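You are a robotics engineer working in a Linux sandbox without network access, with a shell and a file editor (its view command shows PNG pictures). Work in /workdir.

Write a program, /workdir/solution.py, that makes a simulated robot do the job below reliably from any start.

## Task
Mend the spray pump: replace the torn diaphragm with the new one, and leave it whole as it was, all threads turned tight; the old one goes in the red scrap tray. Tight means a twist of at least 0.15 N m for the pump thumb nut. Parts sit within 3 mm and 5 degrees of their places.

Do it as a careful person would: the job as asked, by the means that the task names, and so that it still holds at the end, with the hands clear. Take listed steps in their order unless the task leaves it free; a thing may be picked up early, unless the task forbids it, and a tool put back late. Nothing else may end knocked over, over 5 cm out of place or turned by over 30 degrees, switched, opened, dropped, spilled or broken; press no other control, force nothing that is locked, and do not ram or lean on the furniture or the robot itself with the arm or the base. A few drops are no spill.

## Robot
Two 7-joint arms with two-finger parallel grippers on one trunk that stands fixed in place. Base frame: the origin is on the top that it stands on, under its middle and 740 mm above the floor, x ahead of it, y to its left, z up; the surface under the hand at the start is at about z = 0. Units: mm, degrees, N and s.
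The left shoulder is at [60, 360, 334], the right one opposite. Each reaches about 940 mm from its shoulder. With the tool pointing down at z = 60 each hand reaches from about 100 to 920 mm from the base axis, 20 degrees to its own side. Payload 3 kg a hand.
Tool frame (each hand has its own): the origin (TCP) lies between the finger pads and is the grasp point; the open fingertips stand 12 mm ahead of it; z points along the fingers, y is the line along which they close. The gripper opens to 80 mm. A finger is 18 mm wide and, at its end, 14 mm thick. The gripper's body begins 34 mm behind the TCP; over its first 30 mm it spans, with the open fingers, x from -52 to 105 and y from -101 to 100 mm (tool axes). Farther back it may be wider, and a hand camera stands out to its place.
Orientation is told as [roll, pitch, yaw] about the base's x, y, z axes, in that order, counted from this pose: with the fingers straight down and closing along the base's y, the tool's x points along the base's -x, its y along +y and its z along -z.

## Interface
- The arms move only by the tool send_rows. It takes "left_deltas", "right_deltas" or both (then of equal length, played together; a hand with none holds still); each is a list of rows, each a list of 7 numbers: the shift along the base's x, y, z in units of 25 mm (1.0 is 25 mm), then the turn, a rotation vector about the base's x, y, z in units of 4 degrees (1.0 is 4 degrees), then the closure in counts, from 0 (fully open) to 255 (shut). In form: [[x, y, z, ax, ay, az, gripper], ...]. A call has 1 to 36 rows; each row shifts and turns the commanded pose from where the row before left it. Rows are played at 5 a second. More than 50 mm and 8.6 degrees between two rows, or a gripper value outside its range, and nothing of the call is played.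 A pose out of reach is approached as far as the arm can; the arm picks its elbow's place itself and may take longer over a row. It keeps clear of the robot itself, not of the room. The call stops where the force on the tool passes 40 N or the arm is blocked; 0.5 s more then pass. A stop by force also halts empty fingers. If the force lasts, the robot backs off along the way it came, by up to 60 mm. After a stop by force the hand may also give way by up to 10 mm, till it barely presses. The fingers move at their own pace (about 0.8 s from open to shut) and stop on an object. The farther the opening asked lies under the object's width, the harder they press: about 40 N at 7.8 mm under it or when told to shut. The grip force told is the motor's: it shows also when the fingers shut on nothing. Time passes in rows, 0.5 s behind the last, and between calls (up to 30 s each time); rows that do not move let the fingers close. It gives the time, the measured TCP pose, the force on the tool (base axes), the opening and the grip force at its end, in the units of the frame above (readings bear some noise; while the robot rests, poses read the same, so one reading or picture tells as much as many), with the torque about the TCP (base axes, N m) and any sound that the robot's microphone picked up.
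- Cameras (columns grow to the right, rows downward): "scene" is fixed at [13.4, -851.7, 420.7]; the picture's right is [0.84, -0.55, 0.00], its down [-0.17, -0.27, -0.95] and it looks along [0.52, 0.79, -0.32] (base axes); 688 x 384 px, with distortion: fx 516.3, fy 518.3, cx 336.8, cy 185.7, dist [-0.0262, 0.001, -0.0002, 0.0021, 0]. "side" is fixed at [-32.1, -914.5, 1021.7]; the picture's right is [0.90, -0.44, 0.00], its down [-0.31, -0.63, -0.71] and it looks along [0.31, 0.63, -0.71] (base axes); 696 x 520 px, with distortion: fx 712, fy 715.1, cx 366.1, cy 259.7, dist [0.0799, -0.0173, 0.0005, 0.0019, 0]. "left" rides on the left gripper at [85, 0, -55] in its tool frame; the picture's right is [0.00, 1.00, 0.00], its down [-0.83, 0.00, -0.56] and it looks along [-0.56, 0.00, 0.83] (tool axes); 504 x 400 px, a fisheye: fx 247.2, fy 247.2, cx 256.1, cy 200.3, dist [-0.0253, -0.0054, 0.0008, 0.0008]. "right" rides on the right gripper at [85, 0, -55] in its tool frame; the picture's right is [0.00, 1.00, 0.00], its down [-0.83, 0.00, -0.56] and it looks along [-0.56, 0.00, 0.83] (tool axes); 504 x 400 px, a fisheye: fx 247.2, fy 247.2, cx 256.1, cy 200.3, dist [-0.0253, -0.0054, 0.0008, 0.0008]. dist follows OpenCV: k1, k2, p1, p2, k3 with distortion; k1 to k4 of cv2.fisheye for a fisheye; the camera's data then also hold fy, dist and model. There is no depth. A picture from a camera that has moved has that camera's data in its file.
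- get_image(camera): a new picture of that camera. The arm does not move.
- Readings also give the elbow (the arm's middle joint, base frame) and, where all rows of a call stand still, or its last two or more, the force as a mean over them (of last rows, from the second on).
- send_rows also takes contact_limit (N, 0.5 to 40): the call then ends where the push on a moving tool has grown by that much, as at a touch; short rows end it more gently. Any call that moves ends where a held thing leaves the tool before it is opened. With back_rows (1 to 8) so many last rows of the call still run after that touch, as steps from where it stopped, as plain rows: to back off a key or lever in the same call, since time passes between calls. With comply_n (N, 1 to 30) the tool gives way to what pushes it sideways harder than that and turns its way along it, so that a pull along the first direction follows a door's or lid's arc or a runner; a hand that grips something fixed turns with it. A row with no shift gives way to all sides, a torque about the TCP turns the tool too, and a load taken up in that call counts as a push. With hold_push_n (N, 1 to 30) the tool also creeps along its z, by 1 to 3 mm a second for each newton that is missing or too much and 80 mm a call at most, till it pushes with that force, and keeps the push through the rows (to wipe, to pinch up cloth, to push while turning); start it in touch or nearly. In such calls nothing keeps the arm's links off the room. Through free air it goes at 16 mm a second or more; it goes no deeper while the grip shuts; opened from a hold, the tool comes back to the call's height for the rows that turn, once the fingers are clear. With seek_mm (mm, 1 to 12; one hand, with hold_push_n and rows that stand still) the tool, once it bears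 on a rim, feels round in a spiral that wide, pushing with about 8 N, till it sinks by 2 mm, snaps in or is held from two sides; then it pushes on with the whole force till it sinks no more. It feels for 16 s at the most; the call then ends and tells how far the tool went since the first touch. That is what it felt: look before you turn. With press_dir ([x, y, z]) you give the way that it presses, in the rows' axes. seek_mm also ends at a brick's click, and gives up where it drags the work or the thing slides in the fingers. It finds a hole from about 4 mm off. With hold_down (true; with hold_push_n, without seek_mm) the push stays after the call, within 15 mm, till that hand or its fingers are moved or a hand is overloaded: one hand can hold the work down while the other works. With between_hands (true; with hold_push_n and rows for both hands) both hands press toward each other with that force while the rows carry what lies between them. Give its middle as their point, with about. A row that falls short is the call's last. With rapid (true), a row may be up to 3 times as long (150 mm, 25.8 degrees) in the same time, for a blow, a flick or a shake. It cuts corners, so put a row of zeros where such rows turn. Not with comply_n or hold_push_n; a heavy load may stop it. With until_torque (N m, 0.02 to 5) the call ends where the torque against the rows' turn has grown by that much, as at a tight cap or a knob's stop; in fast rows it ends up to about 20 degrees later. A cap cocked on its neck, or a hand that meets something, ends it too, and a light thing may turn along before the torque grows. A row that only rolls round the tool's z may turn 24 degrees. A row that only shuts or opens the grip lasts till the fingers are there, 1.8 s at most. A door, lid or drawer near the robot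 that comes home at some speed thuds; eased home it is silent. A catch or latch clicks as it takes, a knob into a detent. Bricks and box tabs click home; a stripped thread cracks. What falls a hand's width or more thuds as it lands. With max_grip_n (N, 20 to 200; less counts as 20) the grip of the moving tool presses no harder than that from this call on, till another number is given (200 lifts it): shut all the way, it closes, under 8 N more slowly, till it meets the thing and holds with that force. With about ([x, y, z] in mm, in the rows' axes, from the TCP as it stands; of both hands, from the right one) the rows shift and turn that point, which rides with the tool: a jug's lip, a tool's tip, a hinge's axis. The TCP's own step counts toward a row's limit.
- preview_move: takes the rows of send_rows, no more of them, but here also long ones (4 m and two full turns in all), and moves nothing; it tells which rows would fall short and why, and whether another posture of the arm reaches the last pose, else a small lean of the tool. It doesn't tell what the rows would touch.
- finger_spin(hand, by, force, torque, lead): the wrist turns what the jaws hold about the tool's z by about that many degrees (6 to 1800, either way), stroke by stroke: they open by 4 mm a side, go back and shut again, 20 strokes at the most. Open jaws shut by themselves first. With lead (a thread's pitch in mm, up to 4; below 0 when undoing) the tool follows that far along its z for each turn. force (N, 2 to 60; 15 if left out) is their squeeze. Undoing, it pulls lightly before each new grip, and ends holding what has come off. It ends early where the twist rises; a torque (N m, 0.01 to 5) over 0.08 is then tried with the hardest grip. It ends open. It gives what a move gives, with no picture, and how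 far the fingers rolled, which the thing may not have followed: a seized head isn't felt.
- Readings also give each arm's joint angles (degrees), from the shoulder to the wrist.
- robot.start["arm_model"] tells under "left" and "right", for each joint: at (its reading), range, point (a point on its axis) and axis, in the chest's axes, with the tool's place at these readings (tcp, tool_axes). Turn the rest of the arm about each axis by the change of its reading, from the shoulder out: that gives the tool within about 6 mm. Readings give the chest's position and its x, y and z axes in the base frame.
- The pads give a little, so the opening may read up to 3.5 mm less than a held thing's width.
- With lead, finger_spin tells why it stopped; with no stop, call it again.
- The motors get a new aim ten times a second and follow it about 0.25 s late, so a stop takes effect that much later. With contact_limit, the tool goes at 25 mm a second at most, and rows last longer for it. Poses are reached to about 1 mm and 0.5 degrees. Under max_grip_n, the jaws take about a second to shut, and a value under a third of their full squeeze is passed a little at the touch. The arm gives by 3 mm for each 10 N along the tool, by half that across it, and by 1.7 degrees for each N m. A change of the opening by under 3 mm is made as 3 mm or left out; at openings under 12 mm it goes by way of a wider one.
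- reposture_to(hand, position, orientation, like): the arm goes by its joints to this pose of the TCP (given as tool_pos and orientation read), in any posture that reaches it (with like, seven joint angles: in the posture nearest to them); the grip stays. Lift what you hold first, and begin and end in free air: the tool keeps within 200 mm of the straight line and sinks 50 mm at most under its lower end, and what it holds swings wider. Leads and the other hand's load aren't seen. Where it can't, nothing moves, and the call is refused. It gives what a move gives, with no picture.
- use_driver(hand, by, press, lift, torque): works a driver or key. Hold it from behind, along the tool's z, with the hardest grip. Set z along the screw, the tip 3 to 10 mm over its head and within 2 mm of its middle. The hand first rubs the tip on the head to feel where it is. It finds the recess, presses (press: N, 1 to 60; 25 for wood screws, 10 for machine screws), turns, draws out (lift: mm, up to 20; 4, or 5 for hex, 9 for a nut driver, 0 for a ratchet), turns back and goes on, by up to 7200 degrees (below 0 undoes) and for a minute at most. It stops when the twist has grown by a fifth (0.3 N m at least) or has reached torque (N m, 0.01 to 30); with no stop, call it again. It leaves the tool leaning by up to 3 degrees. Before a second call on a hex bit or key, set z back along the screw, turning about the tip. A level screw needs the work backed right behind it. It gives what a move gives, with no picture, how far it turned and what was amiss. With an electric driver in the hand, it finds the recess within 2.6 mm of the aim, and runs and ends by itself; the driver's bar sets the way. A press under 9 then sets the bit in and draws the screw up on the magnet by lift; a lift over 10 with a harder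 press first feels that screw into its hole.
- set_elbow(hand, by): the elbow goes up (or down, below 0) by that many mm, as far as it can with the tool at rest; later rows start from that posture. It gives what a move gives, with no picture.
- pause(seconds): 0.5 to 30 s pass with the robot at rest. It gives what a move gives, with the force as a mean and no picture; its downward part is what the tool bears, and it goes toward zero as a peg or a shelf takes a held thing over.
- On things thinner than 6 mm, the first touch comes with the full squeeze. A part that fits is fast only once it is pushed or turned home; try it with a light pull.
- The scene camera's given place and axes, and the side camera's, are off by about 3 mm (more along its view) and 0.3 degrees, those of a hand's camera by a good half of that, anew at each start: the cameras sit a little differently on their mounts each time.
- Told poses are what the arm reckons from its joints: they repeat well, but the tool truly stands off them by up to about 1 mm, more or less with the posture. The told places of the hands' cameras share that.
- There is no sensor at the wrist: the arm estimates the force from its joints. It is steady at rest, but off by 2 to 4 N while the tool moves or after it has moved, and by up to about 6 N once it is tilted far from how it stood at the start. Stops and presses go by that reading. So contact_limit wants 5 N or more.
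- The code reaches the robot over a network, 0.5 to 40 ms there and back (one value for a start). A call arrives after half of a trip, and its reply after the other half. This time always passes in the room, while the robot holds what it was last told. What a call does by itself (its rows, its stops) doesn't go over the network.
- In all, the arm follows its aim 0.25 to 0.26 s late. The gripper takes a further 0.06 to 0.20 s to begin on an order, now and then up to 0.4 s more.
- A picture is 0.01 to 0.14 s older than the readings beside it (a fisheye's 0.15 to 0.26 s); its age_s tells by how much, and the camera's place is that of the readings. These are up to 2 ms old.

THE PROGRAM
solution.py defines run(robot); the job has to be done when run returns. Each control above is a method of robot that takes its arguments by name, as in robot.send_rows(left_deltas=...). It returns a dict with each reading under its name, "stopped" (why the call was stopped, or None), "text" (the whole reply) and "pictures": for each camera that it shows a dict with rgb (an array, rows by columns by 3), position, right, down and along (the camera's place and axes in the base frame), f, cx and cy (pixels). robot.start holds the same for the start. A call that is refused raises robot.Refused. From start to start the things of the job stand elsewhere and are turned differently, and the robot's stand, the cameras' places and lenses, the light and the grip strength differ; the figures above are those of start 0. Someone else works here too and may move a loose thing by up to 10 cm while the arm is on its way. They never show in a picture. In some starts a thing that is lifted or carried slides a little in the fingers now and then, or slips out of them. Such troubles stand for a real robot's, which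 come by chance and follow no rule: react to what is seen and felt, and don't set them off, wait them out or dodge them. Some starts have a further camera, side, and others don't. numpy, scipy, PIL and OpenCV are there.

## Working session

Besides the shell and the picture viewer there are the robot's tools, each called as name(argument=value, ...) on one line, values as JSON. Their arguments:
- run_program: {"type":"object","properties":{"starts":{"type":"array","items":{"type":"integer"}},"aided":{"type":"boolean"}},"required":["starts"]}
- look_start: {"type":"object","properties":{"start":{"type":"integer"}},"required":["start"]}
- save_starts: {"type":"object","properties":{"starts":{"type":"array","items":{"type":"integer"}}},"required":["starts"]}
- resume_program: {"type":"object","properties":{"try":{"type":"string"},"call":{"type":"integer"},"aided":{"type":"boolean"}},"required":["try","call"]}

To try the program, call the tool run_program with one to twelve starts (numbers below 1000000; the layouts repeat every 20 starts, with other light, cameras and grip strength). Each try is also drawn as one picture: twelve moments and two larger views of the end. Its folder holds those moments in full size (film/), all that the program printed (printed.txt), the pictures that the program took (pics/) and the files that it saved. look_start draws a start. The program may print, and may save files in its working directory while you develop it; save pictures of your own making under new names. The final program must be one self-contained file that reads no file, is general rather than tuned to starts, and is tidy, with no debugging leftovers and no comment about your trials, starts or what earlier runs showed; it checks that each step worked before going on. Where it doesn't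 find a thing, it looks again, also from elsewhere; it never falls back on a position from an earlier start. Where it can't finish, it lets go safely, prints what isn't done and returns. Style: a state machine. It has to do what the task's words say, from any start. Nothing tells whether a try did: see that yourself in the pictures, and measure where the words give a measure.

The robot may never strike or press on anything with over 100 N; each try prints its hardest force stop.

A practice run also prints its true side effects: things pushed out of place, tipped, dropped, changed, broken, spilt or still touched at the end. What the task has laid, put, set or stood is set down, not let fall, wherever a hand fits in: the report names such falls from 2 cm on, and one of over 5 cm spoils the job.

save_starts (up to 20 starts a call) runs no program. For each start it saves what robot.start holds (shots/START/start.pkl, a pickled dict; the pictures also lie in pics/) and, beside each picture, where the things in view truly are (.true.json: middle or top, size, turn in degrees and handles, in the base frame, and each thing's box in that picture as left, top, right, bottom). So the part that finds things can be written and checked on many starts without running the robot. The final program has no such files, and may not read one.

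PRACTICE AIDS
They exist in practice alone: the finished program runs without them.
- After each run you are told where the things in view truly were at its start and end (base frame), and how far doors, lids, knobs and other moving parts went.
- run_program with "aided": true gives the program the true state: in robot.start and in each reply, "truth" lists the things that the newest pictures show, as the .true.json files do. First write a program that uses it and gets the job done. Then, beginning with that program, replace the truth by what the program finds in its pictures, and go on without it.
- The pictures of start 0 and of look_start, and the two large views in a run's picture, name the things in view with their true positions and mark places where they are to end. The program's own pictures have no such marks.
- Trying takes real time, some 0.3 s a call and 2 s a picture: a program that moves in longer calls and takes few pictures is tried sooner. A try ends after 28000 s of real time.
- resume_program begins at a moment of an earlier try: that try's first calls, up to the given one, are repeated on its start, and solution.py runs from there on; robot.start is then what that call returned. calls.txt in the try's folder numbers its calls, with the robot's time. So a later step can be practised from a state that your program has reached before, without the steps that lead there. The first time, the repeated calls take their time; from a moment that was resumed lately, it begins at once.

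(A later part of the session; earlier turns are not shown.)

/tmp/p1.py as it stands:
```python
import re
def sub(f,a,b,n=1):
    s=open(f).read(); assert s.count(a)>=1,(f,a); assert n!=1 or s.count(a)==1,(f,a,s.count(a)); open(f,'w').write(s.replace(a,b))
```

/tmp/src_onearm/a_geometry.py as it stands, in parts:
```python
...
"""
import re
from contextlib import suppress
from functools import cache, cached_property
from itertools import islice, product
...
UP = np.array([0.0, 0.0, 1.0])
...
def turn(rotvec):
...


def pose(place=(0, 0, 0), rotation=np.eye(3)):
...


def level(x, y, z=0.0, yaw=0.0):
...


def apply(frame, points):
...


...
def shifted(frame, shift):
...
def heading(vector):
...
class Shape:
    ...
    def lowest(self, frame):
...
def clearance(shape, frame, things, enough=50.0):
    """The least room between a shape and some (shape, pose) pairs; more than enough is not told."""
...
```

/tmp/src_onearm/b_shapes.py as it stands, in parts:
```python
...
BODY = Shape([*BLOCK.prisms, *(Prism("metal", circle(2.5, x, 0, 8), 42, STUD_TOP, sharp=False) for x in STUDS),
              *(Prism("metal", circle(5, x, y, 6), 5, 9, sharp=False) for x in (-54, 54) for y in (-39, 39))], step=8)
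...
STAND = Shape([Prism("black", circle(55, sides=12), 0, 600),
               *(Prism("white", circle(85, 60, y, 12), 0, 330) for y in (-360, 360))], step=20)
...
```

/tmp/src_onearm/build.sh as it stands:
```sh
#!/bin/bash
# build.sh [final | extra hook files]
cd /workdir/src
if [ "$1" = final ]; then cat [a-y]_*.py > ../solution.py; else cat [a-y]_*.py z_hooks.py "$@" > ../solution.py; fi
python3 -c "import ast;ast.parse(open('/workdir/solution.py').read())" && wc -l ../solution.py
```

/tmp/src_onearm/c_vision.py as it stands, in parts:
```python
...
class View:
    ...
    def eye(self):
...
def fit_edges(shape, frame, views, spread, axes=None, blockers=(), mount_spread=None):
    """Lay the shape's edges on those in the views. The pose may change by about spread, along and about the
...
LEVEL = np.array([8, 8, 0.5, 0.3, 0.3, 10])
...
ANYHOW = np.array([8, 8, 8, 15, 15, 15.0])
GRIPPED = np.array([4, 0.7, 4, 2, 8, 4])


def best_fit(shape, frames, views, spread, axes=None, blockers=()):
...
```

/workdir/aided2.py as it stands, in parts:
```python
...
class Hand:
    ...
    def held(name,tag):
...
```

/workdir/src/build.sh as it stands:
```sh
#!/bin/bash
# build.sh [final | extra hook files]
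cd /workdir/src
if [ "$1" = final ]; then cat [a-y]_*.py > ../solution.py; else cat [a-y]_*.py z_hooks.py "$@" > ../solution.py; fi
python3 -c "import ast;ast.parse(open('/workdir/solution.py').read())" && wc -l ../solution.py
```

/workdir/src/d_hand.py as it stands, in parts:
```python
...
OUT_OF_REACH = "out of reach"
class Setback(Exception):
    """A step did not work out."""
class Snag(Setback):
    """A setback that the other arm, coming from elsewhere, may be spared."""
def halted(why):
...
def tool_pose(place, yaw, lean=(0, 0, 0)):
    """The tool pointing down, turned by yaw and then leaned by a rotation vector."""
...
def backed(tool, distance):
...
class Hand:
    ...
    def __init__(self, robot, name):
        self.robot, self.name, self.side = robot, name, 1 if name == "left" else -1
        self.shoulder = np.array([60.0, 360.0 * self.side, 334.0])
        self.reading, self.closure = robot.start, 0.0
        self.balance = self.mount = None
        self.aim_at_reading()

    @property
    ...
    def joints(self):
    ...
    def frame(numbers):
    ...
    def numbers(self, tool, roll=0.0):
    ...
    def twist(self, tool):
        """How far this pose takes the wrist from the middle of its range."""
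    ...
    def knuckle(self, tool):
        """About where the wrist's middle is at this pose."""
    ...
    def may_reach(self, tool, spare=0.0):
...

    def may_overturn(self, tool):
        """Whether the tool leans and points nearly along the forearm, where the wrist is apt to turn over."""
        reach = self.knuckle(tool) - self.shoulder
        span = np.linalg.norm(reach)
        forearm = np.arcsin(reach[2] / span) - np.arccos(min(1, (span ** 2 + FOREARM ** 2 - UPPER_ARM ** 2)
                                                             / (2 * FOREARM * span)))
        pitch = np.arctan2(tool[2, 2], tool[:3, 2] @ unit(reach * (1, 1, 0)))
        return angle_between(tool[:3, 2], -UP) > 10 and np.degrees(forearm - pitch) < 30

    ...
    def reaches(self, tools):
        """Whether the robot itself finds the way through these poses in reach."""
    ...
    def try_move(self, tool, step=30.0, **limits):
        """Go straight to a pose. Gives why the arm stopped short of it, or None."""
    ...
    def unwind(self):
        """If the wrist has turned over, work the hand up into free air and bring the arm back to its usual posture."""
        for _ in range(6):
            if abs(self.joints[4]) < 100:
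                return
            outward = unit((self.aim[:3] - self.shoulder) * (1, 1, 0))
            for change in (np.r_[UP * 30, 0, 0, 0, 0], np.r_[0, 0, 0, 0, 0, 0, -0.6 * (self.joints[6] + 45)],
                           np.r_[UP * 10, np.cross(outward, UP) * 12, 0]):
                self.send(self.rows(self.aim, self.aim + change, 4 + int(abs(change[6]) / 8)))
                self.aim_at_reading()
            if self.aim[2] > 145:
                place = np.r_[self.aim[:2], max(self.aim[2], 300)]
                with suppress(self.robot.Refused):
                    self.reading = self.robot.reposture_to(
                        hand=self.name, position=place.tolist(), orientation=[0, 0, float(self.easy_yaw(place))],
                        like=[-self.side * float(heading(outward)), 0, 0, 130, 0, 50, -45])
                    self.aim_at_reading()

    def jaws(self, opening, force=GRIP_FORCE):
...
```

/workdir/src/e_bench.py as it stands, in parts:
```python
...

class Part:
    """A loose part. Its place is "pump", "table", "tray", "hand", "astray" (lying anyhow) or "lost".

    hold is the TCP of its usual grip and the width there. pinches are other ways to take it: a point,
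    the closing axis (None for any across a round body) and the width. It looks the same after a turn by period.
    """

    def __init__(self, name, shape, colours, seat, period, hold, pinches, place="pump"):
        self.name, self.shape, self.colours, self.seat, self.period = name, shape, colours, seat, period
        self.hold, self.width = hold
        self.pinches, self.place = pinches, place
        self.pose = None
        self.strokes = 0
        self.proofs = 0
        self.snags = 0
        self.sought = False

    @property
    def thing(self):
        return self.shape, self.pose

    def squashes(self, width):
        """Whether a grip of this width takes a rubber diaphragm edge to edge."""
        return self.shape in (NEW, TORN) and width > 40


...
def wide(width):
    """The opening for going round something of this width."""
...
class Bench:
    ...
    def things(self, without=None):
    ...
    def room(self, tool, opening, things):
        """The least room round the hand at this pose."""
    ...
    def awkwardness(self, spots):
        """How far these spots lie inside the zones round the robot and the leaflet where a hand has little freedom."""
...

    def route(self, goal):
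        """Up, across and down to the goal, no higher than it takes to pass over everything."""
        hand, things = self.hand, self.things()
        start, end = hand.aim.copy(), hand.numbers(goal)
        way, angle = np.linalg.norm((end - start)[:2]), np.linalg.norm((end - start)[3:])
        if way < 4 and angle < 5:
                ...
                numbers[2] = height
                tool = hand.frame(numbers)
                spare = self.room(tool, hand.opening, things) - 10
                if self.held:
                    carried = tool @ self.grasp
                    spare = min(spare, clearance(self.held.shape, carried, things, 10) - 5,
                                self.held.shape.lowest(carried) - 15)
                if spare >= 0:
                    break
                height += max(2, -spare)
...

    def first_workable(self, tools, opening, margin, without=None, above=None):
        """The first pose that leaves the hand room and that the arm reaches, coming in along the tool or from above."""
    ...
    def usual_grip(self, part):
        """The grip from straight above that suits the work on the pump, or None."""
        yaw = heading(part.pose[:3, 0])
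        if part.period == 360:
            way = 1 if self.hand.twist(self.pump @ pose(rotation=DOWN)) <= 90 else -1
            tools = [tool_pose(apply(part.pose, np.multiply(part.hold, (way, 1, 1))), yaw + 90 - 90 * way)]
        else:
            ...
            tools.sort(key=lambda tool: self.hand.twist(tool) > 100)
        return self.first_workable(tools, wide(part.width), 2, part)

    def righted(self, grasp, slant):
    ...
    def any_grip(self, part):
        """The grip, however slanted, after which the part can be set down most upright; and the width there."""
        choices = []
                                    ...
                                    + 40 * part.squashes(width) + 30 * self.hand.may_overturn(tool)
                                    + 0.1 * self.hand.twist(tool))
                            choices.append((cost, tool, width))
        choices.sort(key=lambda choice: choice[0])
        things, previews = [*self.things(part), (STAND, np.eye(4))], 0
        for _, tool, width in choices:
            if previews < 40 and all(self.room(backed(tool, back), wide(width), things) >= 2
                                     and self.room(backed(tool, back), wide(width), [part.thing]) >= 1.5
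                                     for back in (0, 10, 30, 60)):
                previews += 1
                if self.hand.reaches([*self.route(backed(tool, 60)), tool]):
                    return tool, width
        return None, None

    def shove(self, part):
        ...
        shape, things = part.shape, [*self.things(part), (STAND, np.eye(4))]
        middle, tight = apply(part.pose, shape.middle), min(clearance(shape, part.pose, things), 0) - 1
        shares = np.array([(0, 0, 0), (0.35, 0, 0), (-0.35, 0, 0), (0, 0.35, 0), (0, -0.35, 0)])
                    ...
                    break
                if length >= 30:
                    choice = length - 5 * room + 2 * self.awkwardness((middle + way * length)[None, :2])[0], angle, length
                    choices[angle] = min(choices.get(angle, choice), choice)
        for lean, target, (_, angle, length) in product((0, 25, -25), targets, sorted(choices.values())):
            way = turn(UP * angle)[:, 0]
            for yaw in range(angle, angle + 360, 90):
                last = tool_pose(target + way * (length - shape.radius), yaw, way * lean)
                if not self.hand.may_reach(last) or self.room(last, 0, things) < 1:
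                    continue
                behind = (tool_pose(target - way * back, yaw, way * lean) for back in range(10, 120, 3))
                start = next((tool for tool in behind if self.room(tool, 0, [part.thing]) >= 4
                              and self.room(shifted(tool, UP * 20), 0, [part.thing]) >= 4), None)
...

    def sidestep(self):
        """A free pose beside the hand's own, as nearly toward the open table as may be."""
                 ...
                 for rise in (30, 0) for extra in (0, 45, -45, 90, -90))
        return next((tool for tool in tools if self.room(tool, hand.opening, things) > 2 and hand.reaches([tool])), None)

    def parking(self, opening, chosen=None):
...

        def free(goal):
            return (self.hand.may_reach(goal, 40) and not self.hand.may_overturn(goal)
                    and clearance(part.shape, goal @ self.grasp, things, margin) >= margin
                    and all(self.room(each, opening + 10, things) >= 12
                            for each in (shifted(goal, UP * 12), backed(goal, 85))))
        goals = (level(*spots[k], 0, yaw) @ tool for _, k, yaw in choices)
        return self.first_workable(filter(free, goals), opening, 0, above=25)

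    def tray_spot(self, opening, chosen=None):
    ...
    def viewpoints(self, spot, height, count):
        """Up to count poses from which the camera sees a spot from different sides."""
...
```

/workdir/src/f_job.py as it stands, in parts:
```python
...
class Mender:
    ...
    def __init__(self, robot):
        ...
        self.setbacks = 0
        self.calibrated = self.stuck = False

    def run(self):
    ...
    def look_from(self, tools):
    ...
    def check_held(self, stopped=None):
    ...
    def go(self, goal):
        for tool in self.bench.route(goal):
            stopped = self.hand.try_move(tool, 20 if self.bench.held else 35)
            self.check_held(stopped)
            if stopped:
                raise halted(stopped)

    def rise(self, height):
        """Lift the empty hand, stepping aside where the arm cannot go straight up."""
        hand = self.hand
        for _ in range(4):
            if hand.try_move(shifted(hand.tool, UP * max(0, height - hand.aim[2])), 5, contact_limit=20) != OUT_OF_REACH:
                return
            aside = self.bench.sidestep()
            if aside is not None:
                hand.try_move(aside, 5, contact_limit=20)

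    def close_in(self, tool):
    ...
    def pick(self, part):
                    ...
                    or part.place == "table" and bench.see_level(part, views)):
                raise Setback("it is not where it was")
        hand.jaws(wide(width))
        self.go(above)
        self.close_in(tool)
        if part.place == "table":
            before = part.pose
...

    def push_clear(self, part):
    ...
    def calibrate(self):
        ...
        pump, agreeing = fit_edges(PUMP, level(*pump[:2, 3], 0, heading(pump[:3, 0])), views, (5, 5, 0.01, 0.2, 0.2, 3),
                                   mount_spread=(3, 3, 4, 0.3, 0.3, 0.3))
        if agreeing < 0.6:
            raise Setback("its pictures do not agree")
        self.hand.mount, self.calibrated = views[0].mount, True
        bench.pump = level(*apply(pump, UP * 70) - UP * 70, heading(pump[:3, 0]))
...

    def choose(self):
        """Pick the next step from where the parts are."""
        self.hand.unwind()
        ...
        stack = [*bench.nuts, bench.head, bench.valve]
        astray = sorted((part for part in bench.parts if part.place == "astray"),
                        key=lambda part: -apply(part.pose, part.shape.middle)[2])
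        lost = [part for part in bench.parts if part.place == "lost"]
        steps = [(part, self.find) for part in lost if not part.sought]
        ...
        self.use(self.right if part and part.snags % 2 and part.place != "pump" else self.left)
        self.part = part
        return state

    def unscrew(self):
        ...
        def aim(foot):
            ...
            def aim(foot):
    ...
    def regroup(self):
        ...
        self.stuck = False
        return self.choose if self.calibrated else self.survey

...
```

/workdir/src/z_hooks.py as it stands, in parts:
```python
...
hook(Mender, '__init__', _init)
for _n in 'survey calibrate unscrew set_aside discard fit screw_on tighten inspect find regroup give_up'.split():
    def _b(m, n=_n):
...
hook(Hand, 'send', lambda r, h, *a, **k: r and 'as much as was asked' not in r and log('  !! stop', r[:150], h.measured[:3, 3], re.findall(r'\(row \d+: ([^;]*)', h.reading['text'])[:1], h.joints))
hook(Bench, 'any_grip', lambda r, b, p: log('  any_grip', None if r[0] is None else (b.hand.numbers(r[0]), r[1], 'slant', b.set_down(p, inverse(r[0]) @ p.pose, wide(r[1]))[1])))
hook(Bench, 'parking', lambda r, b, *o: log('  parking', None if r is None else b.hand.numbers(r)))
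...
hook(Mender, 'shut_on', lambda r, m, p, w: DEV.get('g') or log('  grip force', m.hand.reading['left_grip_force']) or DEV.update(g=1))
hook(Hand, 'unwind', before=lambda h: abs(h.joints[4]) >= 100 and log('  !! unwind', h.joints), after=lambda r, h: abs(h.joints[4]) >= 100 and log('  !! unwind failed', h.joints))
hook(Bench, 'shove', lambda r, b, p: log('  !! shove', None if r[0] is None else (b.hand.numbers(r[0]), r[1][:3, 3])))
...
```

```bash
cd /workdir/src; cp -r /workdir/src /tmp/src_before_ctx7; cat > /tmp/e1.py <<'EOF'
exec(open('/tmp/p1.py').read())
# 1. second camera
sub('d_hand.py', """        self.balance = self.mount = None
""", """        self.balance = self.mount = None
        self.calibrated = False
""")
sub('f_job.py', "        self.calibrated = self.stuck = False\n", "        self.stuck = False\n")
sub('f_job.py', "self.hand.mount, self.calibrated = views[0].mount, True", "self.hand.mount, self.hand.calibrated = views[0].mount, True")
sub('f_job.py', "self.choose if self.calibrated else self.survey", "self.choose if self.left.calibrated else self.survey")
sub('f_job.py', """                                   mount_spread=(3, 3, 4, 0.3, 0.3, 0.3))""", """                                   mount_spread=MOUNT)""")
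sub('c_vision.py', """GRIPPED = np.array([4, 0.7, 4, 2, 8, 4])
""", """GRIPPED = np.array([4, 0.7, 4, 2, 8, 4])
MOUNT = np.array([3, 3, 4, 0.3, 0.3, 0.3])
""")
sub('f_job.py', '''    def choose(self):
''', '''    def calibrate_other(self):
        """Learn the seat of the second hand's camera from the pump's body, whose place is known by now."""
        bench, hand = self.bench, self.hand
        hand.calibrated = True
        views = self.look_from(bench.viewpoints(bench.pump[:3, 3], 140, 5))
        if len(views) >= 3:
            stack = [part.thing for part in bench.parts if part.place == "pump"]
            pump, _ = fit_edges(BODY, bench.pump, views, LEVEL / 4, blockers=stack)
            if fit_edges(BODY, pump, views, (2, 2, 0.01, 0.2, 0.2, 1), blockers=stack, mount_spread=MOUNT)[1] > 0.5:
                hand.mount = views[0].mount
        return self.choose

    def choose(self):
''')
sub('f_job.py', """        self.part = part
        return state
""", """        if not self.hand.calibrated:
            return self.calibrate_other
        self.part = part
        return state
""")
# 2. crowding
sub('d_hand.py', '''    def may_overturn(self, tool):
''', '''    def crowding(self, tool):
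        """How far the wrist comes into the room that the robot keeps free round its trunk and its other arm."""
        wrist = np.array([backed(tool, 207)[:2, 3], self.knuckle(tool)[:2]])
        return sum(max(0, radius - np.linalg.norm(wrist - centre, axis=1).min())
                   for centre, radius in (((0, 0), 170), (self.shoulder[:2] * (1, -1), 215)))

    def may_overturn(self, tool):
''')
sub('e_bench.py', """                                    + 0.1 * self.hand.twist(tool))
""", """                                    + 0.1 * self.hand.twist(tool) + 3 * self.hand.crowding(tool))
""")
sub('e_bench.py', """        things, previews = [*self.things(part), (STAND, np.eye(4))], 0
        for _, tool, width in choices:
            if previews < 40 and all(self.room(backed(tool, back), wide(width), things) >= 2
                                     and self.room(backed(tool, back), wide(width), [part.thing]) >= 1.5
                                     for back in (0, 10, 30, 60)):
                previews += 1
                if self.hand.reaches([*self.route(backed(tool, 60)), tool]):
                    return tool, width
        return None, None
""", """        things, refused = [*self.things(part), (STAND, np.eye(4))], []
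        for _, tool, width in choices:
            if len(refused) > 120 or any(np.abs(tool - other)[:3, :3].max() < 0.1 for other in refused):
                continue
            if all(self.room(backed(tool, back), wide(width), things) >= 2
                   and self.room(backed(tool, back), wide(width), [part.thing]) >= 1.5 for back in (0, 10, 30, 60)):
                if self.hand.reaches([*self.route(backed(tool, 60)), tool]):
                    return tool, width
                refused.append(tool)
        return None, None
""")
EOF
python3 /tmp/e1.py; cat /workdir/runs/034_start28/log.txt | cut -c1-220 | sed -n '/new diaphragm/,$p' | grep -n "==\|!!\|any_grip" | head -70
```

```text
3:   14.9 == calibrate   
5:   34.3 == unscrew inlet thumb nut pump 
18:  134.9 == unscrew outlet thumb nut pump 
30:  236.1 == set_aside pump head pump 
36:  252.8 !! INJECT drop of pump head [ 329.5 -227.   113.6]
37:  252.8 !! SETBACK it slipped out of the fingers
38:  252.8 == regroup pump head lost 
39:  255.2 == find pump head lost 
44:  267.3   !! truth [([336.0, -200.0, 67.0], -90.0, 0)] | seen [ 336.4 -199.9   67. ] pump
45:  267.3 == set_aside pump head pump 
55:  300.4 == set_aside valve plate pump 
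63:  322.8   !! stop stopped in row 5 (left hand): the held thing left the tool; the commanded pose is now the measured one [300.2   9.5  34.5] [] [18.5, 24.0, 28.7, 146.6, -43.4, 16.6, 20.5]
64:  322.8 !! SETBACK it slipped out of the fingers
65:  322.8 == regroup valve plate lost 
66:  328.4 == find valve plate lost 
71:  340.1   !! truth [([301.0, 10.0, 6.0], -46.0, 0)] | seen [300.5  10.4   7.3] table
72:  340.1 == discard torn diaphragm pump 
78:  366.8 !! INJECT drop of torn diaphragm [350.1 137.8  95.6]
79:  366.8 !! SETBACK it slipped out of the fingers
80:  366.8 == regroup torn diaphragm lost 
81:  369.6 == find torn diaphragm lost 
84:  381.1   !! truth [([350.0, 72.0, 21.0], -90.0, 18)] | seen [350.1  74.7  12.1] astray
85:  381.1 == discard torn diaphragm astray 
86:  381.1   any_grip (array([350. ,  77.4,  24.2, -30. ,  -0.5,   0. , -90.1]), 54, 'slant', 65)
88:  390.9   any_grip (array([350.1,  75.4,  21.2, -30. ,   0.3,   0. , -90.2]), 54, 'slant', 70)
90:  401.8 !! INJECT drop of torn diaphragm [350.4  75.2  41.7]
91:  401.8 !! SETBACK it slipped out of the fingers
92:  401.8 == regroup torn diaphragm lost 
93:  406.9 == find torn diaphragm lost 
97:  417.9   !! truth [([350.0, 70.0, 21.0], -90.0, 17)] | seen [350.5  70.1  21.5] astray
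98:  417.9 == discard torn diaphragm astray 
99:  417.9   any_grip (array([350.4,  66.7,  34.1,  15. ,  -0.2,   0. , -90.9]), 14.6, 'slant', 0)
101:  428.6   any_grip (array([350.2,  66.7,  33.4,  15. ,  -0.3,   0. , -91.1]), 14.6, 'slant', 0)
112:  454.5 == fit new diaphragm table 
113:  454.5   any_grip None
114:  454.5 !! SETBACK there was no way to take hold of it
115:  454.5 == regroup new diaphragm table 
116:  471.4 == find new diaphragm lost !! RIGHT
120:  482.6   !! truth [([246.0, -440.0, 7.0], -169.0, 0)] | seen [ 248.9 -439.2    6.2] lost
126:  534.8   !! truth [([246.0, -440.0, 7.0], -169.0, 0)] | seen [ 240.7 -410.4   33.9] lost
127:  534.8 !! SETBACK it is not to be seen
128:  534.8 == regroup new diaphragm lost !! RIGHT
129:  556.0 == find new diaphragm lost 
133:  570.4   !! truth [([246.0, -440.0, 7.0], -169.0, 0)] | seen [ 246.5 -439.1    7. ] table
134:  570.4 == fit new diaphragm table 
135:  570.4   any_grip None
136:  570.4   !! shove (array([ 316.5, -439.1,   19. ,  -25. ,    0. ,    0. ,  -90. ]), array([ 282.5, -439.1,   19. ]))
140:  590.5 !! SETBACK there was no way to take hold of it
141:  590.5 == regroup new diaphragm table 
142:  609.5 == find new diaphragm lost !! RIGHT
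146:  622.5   !! truth [([246.0, -440.0, 7.0], -169.0, 0)] | seen [ 212.3 -439.4    7.4] lost
153:  676.9   !! truth [([246.0, -440.0, 7.0], -169.0, 0)] | seen [ 244.5 -439.1    6.5] lost
154:  676.9 !! SETBACK it is not to be seen
155:  676.9 == regroup new diaphragm lost !! RIGHT
156:  697.7 == find new diaphragm lost 
157:  705.9   !! stop out of reach [ 280.1 -292.3  200.5] ['the arm would meet the other arm'] [28.5, 48.0, 56.3, 90.1, -42.7, 65.6, 25.8]
158:  705.9 !! SETBACK the arm stopped: out of reach
159:  705.9 == regroup new diaphragm lost 
160:  707.3   !! stop out of reach [ 280.2 -292.3  200.6] ['the arm would meet the other arm'] [28.5, 48.0, 56.3, 90.1, -42.6, 65.6, 25.8]
161:  707.3 !! SETBACK the arm stopped: out of reach
162:  707.3 == regroup   
163:  708.8   !! stop out of reach [ 280.1 -292.3  200.6] ['the arm would meet the other arm'] [28.5, 48.0, 56.3, 90.1, -42.6, 65.6, 25.8]
164:  708.8 !! SETBACK the arm stopped: out of reach
165:  708.8 == regroup   
166:  710.2   !! stop out of reach [ 280.1 -292.3  200.6] ['the arm would meet the other arm'] [28.5, 48.0, 56.3, 90.1, -42.6, 65.6, 25.8]
167:  710.2 !! SETBACK the arm stopped: out of reach
168:  710.2 == regroup   
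169:  711.7   !! stop out of reach [ 280.1 -292.3  200.6] ['the arm would meet the other arm'] [28.5, 48.0, 56.3, 90.1, -42.6, 65.6, 25.8]
170:  711.7 !! SETBACK the arm stopped: out of reach
171:  711.7 == regroup   
```

```bash
cd /workdir/src; cat > /tmp/e2.py <<'EOF'
exec(open('/tmp/p1.py').read())
# 3. pick
sub('f_job.py', '''        bench, hand = self.bench, self.hand
        for attempt in range(5):
            tool, width = bench.usual_grip(part) if part.place != "astray" else None, part.width
            usual = tool is not None
            if not usual:
                tool, width = bench.any_grip(part)
            if tool is None:
                if part.snags:
                    self.push_clear(part)
                raise Snag("there was no way to take hold of it")
            above = backed(tool, 60)
''', '''        bench, hand, grip = self.bench, self.hand, None
        for attempt in range(5):
            grip = bench.usual_grip(part) or bench.any_grip(part) or grip
            if grip is None:
                if part.snags:
                    self.push_clear(part)
                raise Snag("there was no way to take hold of it")
            tool, width, usual = grip
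            above, before = backed(tool, 60), part.middle
''')
sub('f_job.py', '''                raise Setback("it is not where it was")
        hand.jaws(wide(width))
''', '''                raise Setback("it is not where it was")
            shift = part.middle - before
            grip = Grip(shifted(tool, shift), width, usual) if np.linalg.norm(shift) < 5 else None
        hand.jaws(wide(width))
''')
sub('f_job.py', "key=lambda part: -apply(part.pose, part.shape.middle)[2])", "key=lambda part: -part.middle[2])")
sub('f_job.py', '''        astray = sorted((part for part in bench.parts if part.place == "astray"),
                        key=lambda part: -part.middle[2])
''', '''        astray = sorted((part for part in bench.parts if part.place == "astray"), key=lambda part: -part.middle[2])
''')
sub('e_bench.py', '''    def squashes(self, width):
''', '''    @property
    def middle(self):
        return apply(self.pose, self.shape.middle)

    def squashes(self, width):
''')
sub('e_bench.py', '''class Part:
''', '''Grip = namedtuple("Grip", "tool width usual")


class Part:
''')
sub('a_geometry.py', 'import re\n', 'import re\nfrom collections import namedtuple\n')
sub('e_bench.py', '''        yaw = heading(part.pose[:3, 0])
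        if part.period == 360:
''', '''        if part.place == "astray":
            return None
        yaw = heading(part.pose[:3, 0])
        if part.period == 360:
''')
sub('e_bench.py', '''        return self.first_workable(tools, wide(part.width), 2, part)
''', '''        tool = self.first_workable(tools, wide(part.width), 2, part)
        return None if tool is None else Grip(tool, part.width, True)
''')
sub('e_bench.py', '''after which the part can be set down most upright; and the width there."""''', '''after which the part can be set down most upright; or None."""''')
sub('e_bench.py', '''                    return tool, width
                refused.append(tool)
        return None, None
''', '''                    return Grip(tool, width, False)
                refused.append(tool)
        return None
''')
sub('z_hooks.py', "None if r[0] is None else (b.hand.numbers(r[0]), r[1], 'slant'", "None if r is None else (b.hand.numbers(r[0]), r[1], 'slant'")
# 4. go
sub('f_job.py', '''        for tool in self.bench.route(goal):
            stopped = self.hand.try_move(tool, 20 if self.bench.held else 35)
            self.check_held(stopped)
            if stopped:
                raise halted(stopped)

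    def rise(self, height):
        """Lift the empty hand, stepping aside where the arm cannot go straight up."""
        hand = self.hand
        for _ in range(4):
            if hand.try_move(shifted(hand.tool, UP * max(0, height - hand.aim[2])), 5, contact_limit=20) != OUT_OF_REACH:
                return
            aside = self.bench.sidestep()
            if aside is not None:
                hand.try_move(aside, 5, contact_limit=20)
''', '''        """Go over everything to a pose, stepping aside where the arm cannot keep to the way."""
        for _ in range(4):
            for tool in self.bench.route(goal):
                stopped = self.hand.try_move(tool, 20 if self.bench.held else 35)
                self.check_held(stopped)
                if stopped:
                    break
            else:
                return
            if stopped != OUT_OF_REACH or not self.step_aside():
                break
        raise halted(stopped)

    def step_aside(self):
        aside = self.bench.sidestep()
        if aside is not None:
            self.check_held(self.hand.try_move(aside, 5, contact_limit=20))
        return aside is not None

    def rise(self, height):
        """Lift the empty hand, stepping aside where the arm cannot go straight up."""
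        hand = self.hand
        for _ in range(4):
            stopped = hand.try_move(shifted(hand.tool, UP * max(0, height - hand.aim[2])), 5, contact_limit=20)
            if stopped != OUT_OF_REACH or not self.step_aside():
                return
''')
sub('e_bench.py', '''    def route(self, goal):
''', '''    def spare_room(self, tool, things):
        """By how much the hand and its load have more room at this pose than a passage wants."""
        spare = self.room(tool, self.hand.opening, things) - 10
        if self.held:
            shape, carried = self.held.shape, tool @ self.grasp
            spare = min(spare, clearance(shape, carried, things, 10) - 5, shape.lowest(carried) - 15)
        return spare

    def route(self, goal):
''')
sub('e_bench.py', '''                tool = hand.frame(numbers)
                spare = self.room(tool, hand.opening, things) - 10
                if self.held:
                    carried = tool @ self.grasp
                    spare = min(spare, clearance(self.held.shape, carried, things, 10) - 5,
                                self.held.shape.lowest(carried) - 15)
                if spare >= 0:
''', '''                spare = self.spare_room(hand.frame(numbers), things)
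                if spare >= 0:
''')
sub('e_bench.py', '''        return next((tool for tool in tools if self.room(tool, hand.opening, things) > 2 and hand.reaches([tool])), None)
''', '''        return next((tool for tool in tools if self.spare_room(tool, things) > -4 and hand.reaches([tool])), None)
''')
# 5. unwind
sub('d_hand.py', '''        """If the wrist has turned over, work the hand up into free air and bring the arm back to its usual posture."""
        for _ in range(6):
            if abs(self.joints[4]) < 100:
''', '''        """If the arm has turned over, work the hand up into free air and bring the arm back to its usual posture."""
        for _ in range(6):
            if max(abs(self.joints[2]), abs(self.joints[4])) < 100:
''')
sub('z_hooks.py', "before=lambda h: abs(h.joints[4]) >= 100 and", "before=lambda h: max(abs(h.joints[2]), abs(h.joints[4])) >= 100 and")
sub('z_hooks.py', "after=lambda r, h: abs(h.joints[4]) >= 100 and", "after=lambda r, h: max(abs(h.joints[2]), abs(h.joints[4])) >= 100 and")
sub('z_hooks.py', "'survey calibrate unscrew", "'survey calibrate calibrate_other unscrew")
EOF
python3 /tmp/e2.py; grep -n "unwind\|!! stop" /workdir/runs/034_start34/log.txt | cut -c1-220 | head -30; grep -n "parking None" /workdir/runs/0[23]*/log.txt | cut -c1-100 | head
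```

```text
233: 1243.5   !! unwind [73.9, 13.7, 4.1, 153.7, 121.7, 20.8, -158.4]
253: 1331.9   !! unwind [97.8, 13.9, -20.6, 155.4, 112.0, 27.3, -153.6]
273: 1418.1   !! unwind [109.3, 15.0, -32.7, 156.5, 112.4, 30.5, -152.7]
329: 1668.7   !! stop out of reach [108.6 119.8  55.9] ["the arm would meet the robot's body"] [-50.7, 93.2, 67.9, 162.6, -82.2, 83.6, -82.2]
452: 2359.7   !! stop out of reach [105.3 120.1  54.8] ["the arm would meet the robot's body"] [-53.4, 98.7, 66.4, 162.9, -85.1, 88.5, -82.4]
469: 2444.4   !! stop out of reach [ 336.4 -165.2  338.3] ['joint 3, 7 at its end (1 is at the shoulder)'] [-133.3, 4.7, 162.6, 124.0, 8.9, 109.1, 118.6]
472: 2445.1   !! stop out of reach [ 336.3 -166.4  338.5] ['joint 3, 7 at its end (1 is at the shoulder)'] [-133.3, 4.9, 162.3, 124.2, 9.0, 109.0, 118.9]
475: 2445.8   !! stop out of reach [ 338.2 -167.   337.1] ['joint 3, 7 at its end (1 is at the shoulder)'] [-133.3, 4.7, 162.2, 124.1, 8.9, 108.8, 118.7]
476: 2447.5   !! stop out of reach [ 338.3 -167.8  337.1] ['joint 3, 7 at its end (1 is at the shoulder)'] [-133.3, 4.7, 162.1, 124.2, 8.8, 108.9, 118.6]
477: 2448.2   !! stop out of reach [ 339.4 -168.4  337.1] ['joint 3, 7 at its end (1 is at the shoulder)'] [-133.2, 4.5, 162.0, 123.9, 8.5, 108.9, 118.9]
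480: 2449.9   !! stop out of reach [ 340.5 -168.8  336.3] ['joint 3, 7 at its end (1 is at the shoulder)'] [-133.2, 4.4, 161.9, 123.9, 8.5, 108.9, 118.7]
481: 2450.7   !! stop out of reach [ 340.9 -169.8  336.1] ['joint 3, 7 at its end (1 is at the shoulder)'] [-133.3, 4.1, 161.6, 123.8, 8.7, 109.2, 118.9]
482: 2451.6   !! stop out of reach [ 341.9 -170.2  335.2] ['joint 3, 7 at its end (1 is at the shoulder)'] [-133.3, 3.9, 161.5, 123.7, 8.7, 109.2, 118.7]
483: 2452.5   !! stop out of reach [ 342.2 -171.2  335.2] ['joint 3, 7 at its end (1 is at the shoulder)'] [-133.3, 3.9, 161.4, 123.7, 8.6, 109.2, 118.6]
/workdir/runs/034_start34/log.txt:230: 1243.5   parking None
/workdir/runs/034_start34/log.txt:235: 1271.6   parking None
/workdir/runs/034_start34/log.txt:250: 1331.9   parking None
/workdir/runs/034_start34/log.txt:255: 1359.6   parking None
/workdir/runs/034_start34/log.txt:270: 1418.1   parking None
/workdir/runs/034_start34/log.txt:393: 2066.9   parking None
/workdir/runs/034_start34/log.txt:397: 2075.8   parking None
/workdir/runs/034_start34/log.txt:414: 2161.2   parking None
/workdir/runs/034_start34/log.txt:418: 2170.9   parking None
/workdir/runs/034_start34/log.txt:449: 2351.1   parking None
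```

```bash
cd /workdir/src; cat > /tmp/e3.py <<'EOF'
exec(open('/tmp/p1.py').read())
sub('e_bench.py', '''        def free(goal):
            return (self.hand.may_reach(goal, 40) and not self.hand.may_overturn(goal)
                    and clearance(part.shape, goal @ self.grasp, things, margin) >= margin
                    and all(self.room(each, opening + 10, things) >= 12
                            for each in (shifted(goal, UP * 12), backed(goal, 85))))
        goals = (level(*spots[k], 0, yaw) @ tool for _, k, yaw in choices)
        return self.first_workable(filter(free, goals), opening, 0, above=25)
''', '''        def free(goal, margin):
            return (self.hand.may_reach(goal, 40) and not self.hand.may_overturn(goal) and not self.hand.crowding(goal)
                    and clearance(part.shape, goal @ self.grasp, things, margin) >= margin
                    and all(self.room(each, opening + 10, things) >= 12
                            for each in (shifted(goal, UP * 12), backed(goal, 85))))

        def first_free(margin, stride):
            goals = (level(*spots[k], 0, yaw) @ tool for _, k, yaw in choices[::stride])
            return self.first_workable((goal for goal in goals if free(goal, margin)), opening, 0, above=25)
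        goal = first_free(margin, 1)
        return first_free(20, 23) if goal is None else goal
''')
sub('e_bench.py', '''                if length >= 30:
                    choice = length - 5 * room + 2 * self.awkwardness((middle + way * length)[None, :2])[0], angle, length
                    choices[angle] = min(choices.get(angle, choice), choice)
        for lean, target, (_, angle, length) in product((0, 25, -25), targets, sorted(choices.values())):
            way = turn(UP * angle)[:, 0]
            for yaw in range(angle, angle + 360, 90):
                last = tool_pose(target + way * (length - shape.radius), yaw, way * lean)
                if not self.hand.may_reach(last) or self.room(last, 0, things) < 1:
                    continue
                behind = (tool_pose(target - way * back, yaw, way * lean) for back in range(10, 120, 3))
''', '''                before, after = self.awkwardness(np.array([middle, middle + way * length])[:, :2])
                if length >= 30 and after < before + 15:
                    choice = length - 5 * room + 2 * after, angle, length
                    choices[angle] = min(choices.get(angle, choice), choice)
        leans = [(0, 0, 0), (25, 0, 0), (-25, 0, 0), (0, 25, 0), (0, -25, 0)]
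        for lean, target, (_, angle, length) in product(leans, targets, sorted(choices.values())):
            way, lean = turn(UP * angle)[:, 0], turn(UP * angle) @ lean
            for yaw in range(angle, angle + 360, 90):
                last = tool_pose(target + way * (length - shape.radius), yaw, lean)
                if not self.hand.may_reach(last) or self.hand.crowding(last) > 20 or self.room(last, 0, things) < 1:
                    continue
                behind = (tool_pose(target - way * back, yaw, lean) for back in range(10, 120, 3))
''')
sub('e_bench.py', "middle, tight = apply(part.pose, shape.middle), min(", "middle, tight = part.middle, min(")
EOF
python3 /tmp/e3.py; sed -n 222,236p /workdir/runs/034_start34/log.txt | cut -c1-200; cat t5.py; ./build.sh
```

```text
 1220.5   !! truth [([121.0, -18.0, 10.0], -117.0, 180)] | seen [121.1 -17.6  10.9] astray
 1220.5 == set_aside pump head astray 
 1220.5   any_grip (array([ 139.6,    5.1,   20.5,  -26.7,   13.7,    0. , -116.3]), 54, 'slant', 75)
 1234.3   #127 see_unmoved pump head True ag 0.86 astray [126.4 -20.7  20. ] yaw -116.4 tilt 179.8
 1234.3   any_grip (array([ 139.1,    4.8,   19.5,  -26.8,   13.5,    0. , -116.4]), 54, 'slant', 75)
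 1239.3   touch 9 False [138.8   4.2  19.6] short 0.6 F [0.2, 0.3, 1.7]
 1242.5   touch 18 False [139.5   4.6  44.6] short 0.5 F [-0.6, -1.5, 0.4]
 1243.5   #128 grasp True ag 0.86 [-23.8  -0.5  12.9] up [28.6  0.6 49.7] yaw -0.8 op 53.5
 1243.5   parking None
 1243.5 !! SETBACK there is no room to set it down
 1243.5 == regroup pump head hand 
 1243.5   !! unwind [73.9, 13.7, 4.1, 153.7, 121.7, 20.8, -158.4]
 1271.6   touch 18 False [138.8   4.6 339.8] short 0.6 F [0.3, 1.7, -2.8]
 1271.6   parking None
 1271.6 !! SETBACK there is no room to set it down
from dev import *
import json,time
class Fake:
    class Refused(Exception): pass
    def __init__(s,st): s.start=st
    def preview_move(s,**k): return dict(text='every row is in reach')
ims=[]
for n in range(20):
    T={}
    for f in glob.glob('/workdir/shots/%d/pics/*.true.json'%n):
        d=json.load(open(f));d=d if isinstance(d,list) else d.get('things',d)
        for t in d: T.setdefault(t['name'],t)
    g=lambda k:level(*T[k].get('centre',T[k].get('top'))[:2],0,T[k]['yaw'])
    h=Hand(Fake(pickle.load(open('/workdir/shots/%d/start.pkl'%n,'rb'))),'left');b=Bench(h)
    b.pump,b.tray,b.leaflet=g('valve plate'),g('red scrap tray'),g('pump leaflet');b.new.pose,b.new.place=g('new diaphragm'),'table'
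    for p in b.parts[:-1]: p.pose=b.seat(p)
    h.aim=h.numbers(tool_pose(b.pump[:3,3]+UP*150,-90));t0=time.time();out=[len(b.viewpoints(b.pump[:3,3],140,5))]
    for p in b.parts[:5]:
        tool=b.usual_grip(p) if p not in b.nuts else tool_pose(apply(p.pose,p.hold),0)
        if tool is None: out.append('NOGRIP '+p.name);tool=tool_pose(apply(p.pose,p.hold),-90)
        b.held,b.grasp,p.place=p,inverse(tool)@p.pose,'hand'
        goal=b.parking(wide(p.width)) if p is not b.torn else b.tray_spot(wide(p.width))
        if goal is None: out.append('NONE');continue
        p.pose,p.place,b.held=goal@b.grasp,'table' if p is not b.torn else 'tray',None
    out.append(h.numbers(goal)[3:6].round())
    out+=[''.join('y' if b.usual_grip(p) is not None else 'N' for p in (b.new,b.valve,b.head,*b.nuts))]
    if b.usual_grip(b.new) is None: r=b.any_grip(b.new);out.append(None if r[0] is None else h.numbers(r[0]).round())
    print(n,out,'%.1fs'%(time.time()-t0))
    im=np.full((300,470,3),200,np.uint8)
    for sh,F in [(STAND,np.eye(4))]+b.things():
        for pr in sh.solids:
            q=apply(F,pr.corners());cv2.fillConvexPoly(im,cv2.convexHull(np.c_[235-q[:,1]/2.1,300-q[:,0]/2.1].astype(np.int32)),dict(red=(0,0,255),black=(30,30,30),white=(255,255,255),blue=(255,100,0),brown=(0,70,120),paper=(180,230,230)).get(pr.colour,(130,110,100)))
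    cv2.putText(im,str(n),(5,20),0,0.7,(0,0,0));ims.append(im)
sheet(ims,4)
1900 ../solution.py
```

```bash
cd /workdir/src; sed -i 's/tool=b.usual_grip(p) if p not in b.nuts/tool=(b.usual_grip(p) or [None])[0] if p not in b.nuts/; s/None if r\[0\] is None else/None if r is None else/' t5.py; python3 t5.py 2>&1 | cut -c1-150; ./build.sh
```

```text
0 [5, array([ 0., -0.,  0.]), 'yyyyy'] 2.1s
1 [5, array([ 0., -0.,  0.]), 'yyyyy'] 3.5s
2 [5, array([ 0., -0.,  0.]), 'yyyyy'] 1.4s
3 [5, 'NONE', array([10., 15., -0.]), 'yyyyy'] 9.3s
4 [5, array([ 0., -0.,  0.]), 'yyyyy'] 2.0s
5 [5, array([ 0., -0.,  0.]), 'yyyyy'] 1.8s
6 [5, array([ 0., -0.,  0.]), 'yyyyy'] 1.7s
7 [5, array([ 7., 17., -0.]), 'yyyyy'] 3.2s
8 [5, array([ 0., -0.,  0.]), 'Nyyyy', array([ 247., -438.,   19.,  -13.,    7.,    0., -120.])] 1.4s
9 [5, array([ 7., 17., -0.]), 'yyyyy'] 2.9s
10 [5, array([ 0., -0.,  0.]), 'yyyyy'] 1.5s
11 [5, array([10., 15., -0.]), 'yyyyy'] 1.8s
12 [5, array([ 7., 17., -0.]), 'Nyyyy', array([ 207., -278.,   19.,   -8.,   13.,    0., -150.])] 3.3s
13 [5, array([ 0., -0.,  0.]), 'Nyyyy', array([ 166., -234.,   19.,  -13.,    8.,    0., -120.])] 2.0s
14 [5, array([ 7., 17., -0.]), 'yyyyy'] 3.0s
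15 [5, array([ 7., 17., -0.]), 'yyyyy'] 2.8s
16 [5, array([ 0., -0.,  0.]), 'yyyyy'] 4.1s
17 [5, array([ 0., -0.,  0.]), 'yyyyy'] 3.0s
18 [5, array([ 7., 17., -0.]), 'yyyyy'] 2.4s
19 [5, array([ 1., 12., -0.]), 'yyyyy'] 1.2s
1900 ../solution.py
```

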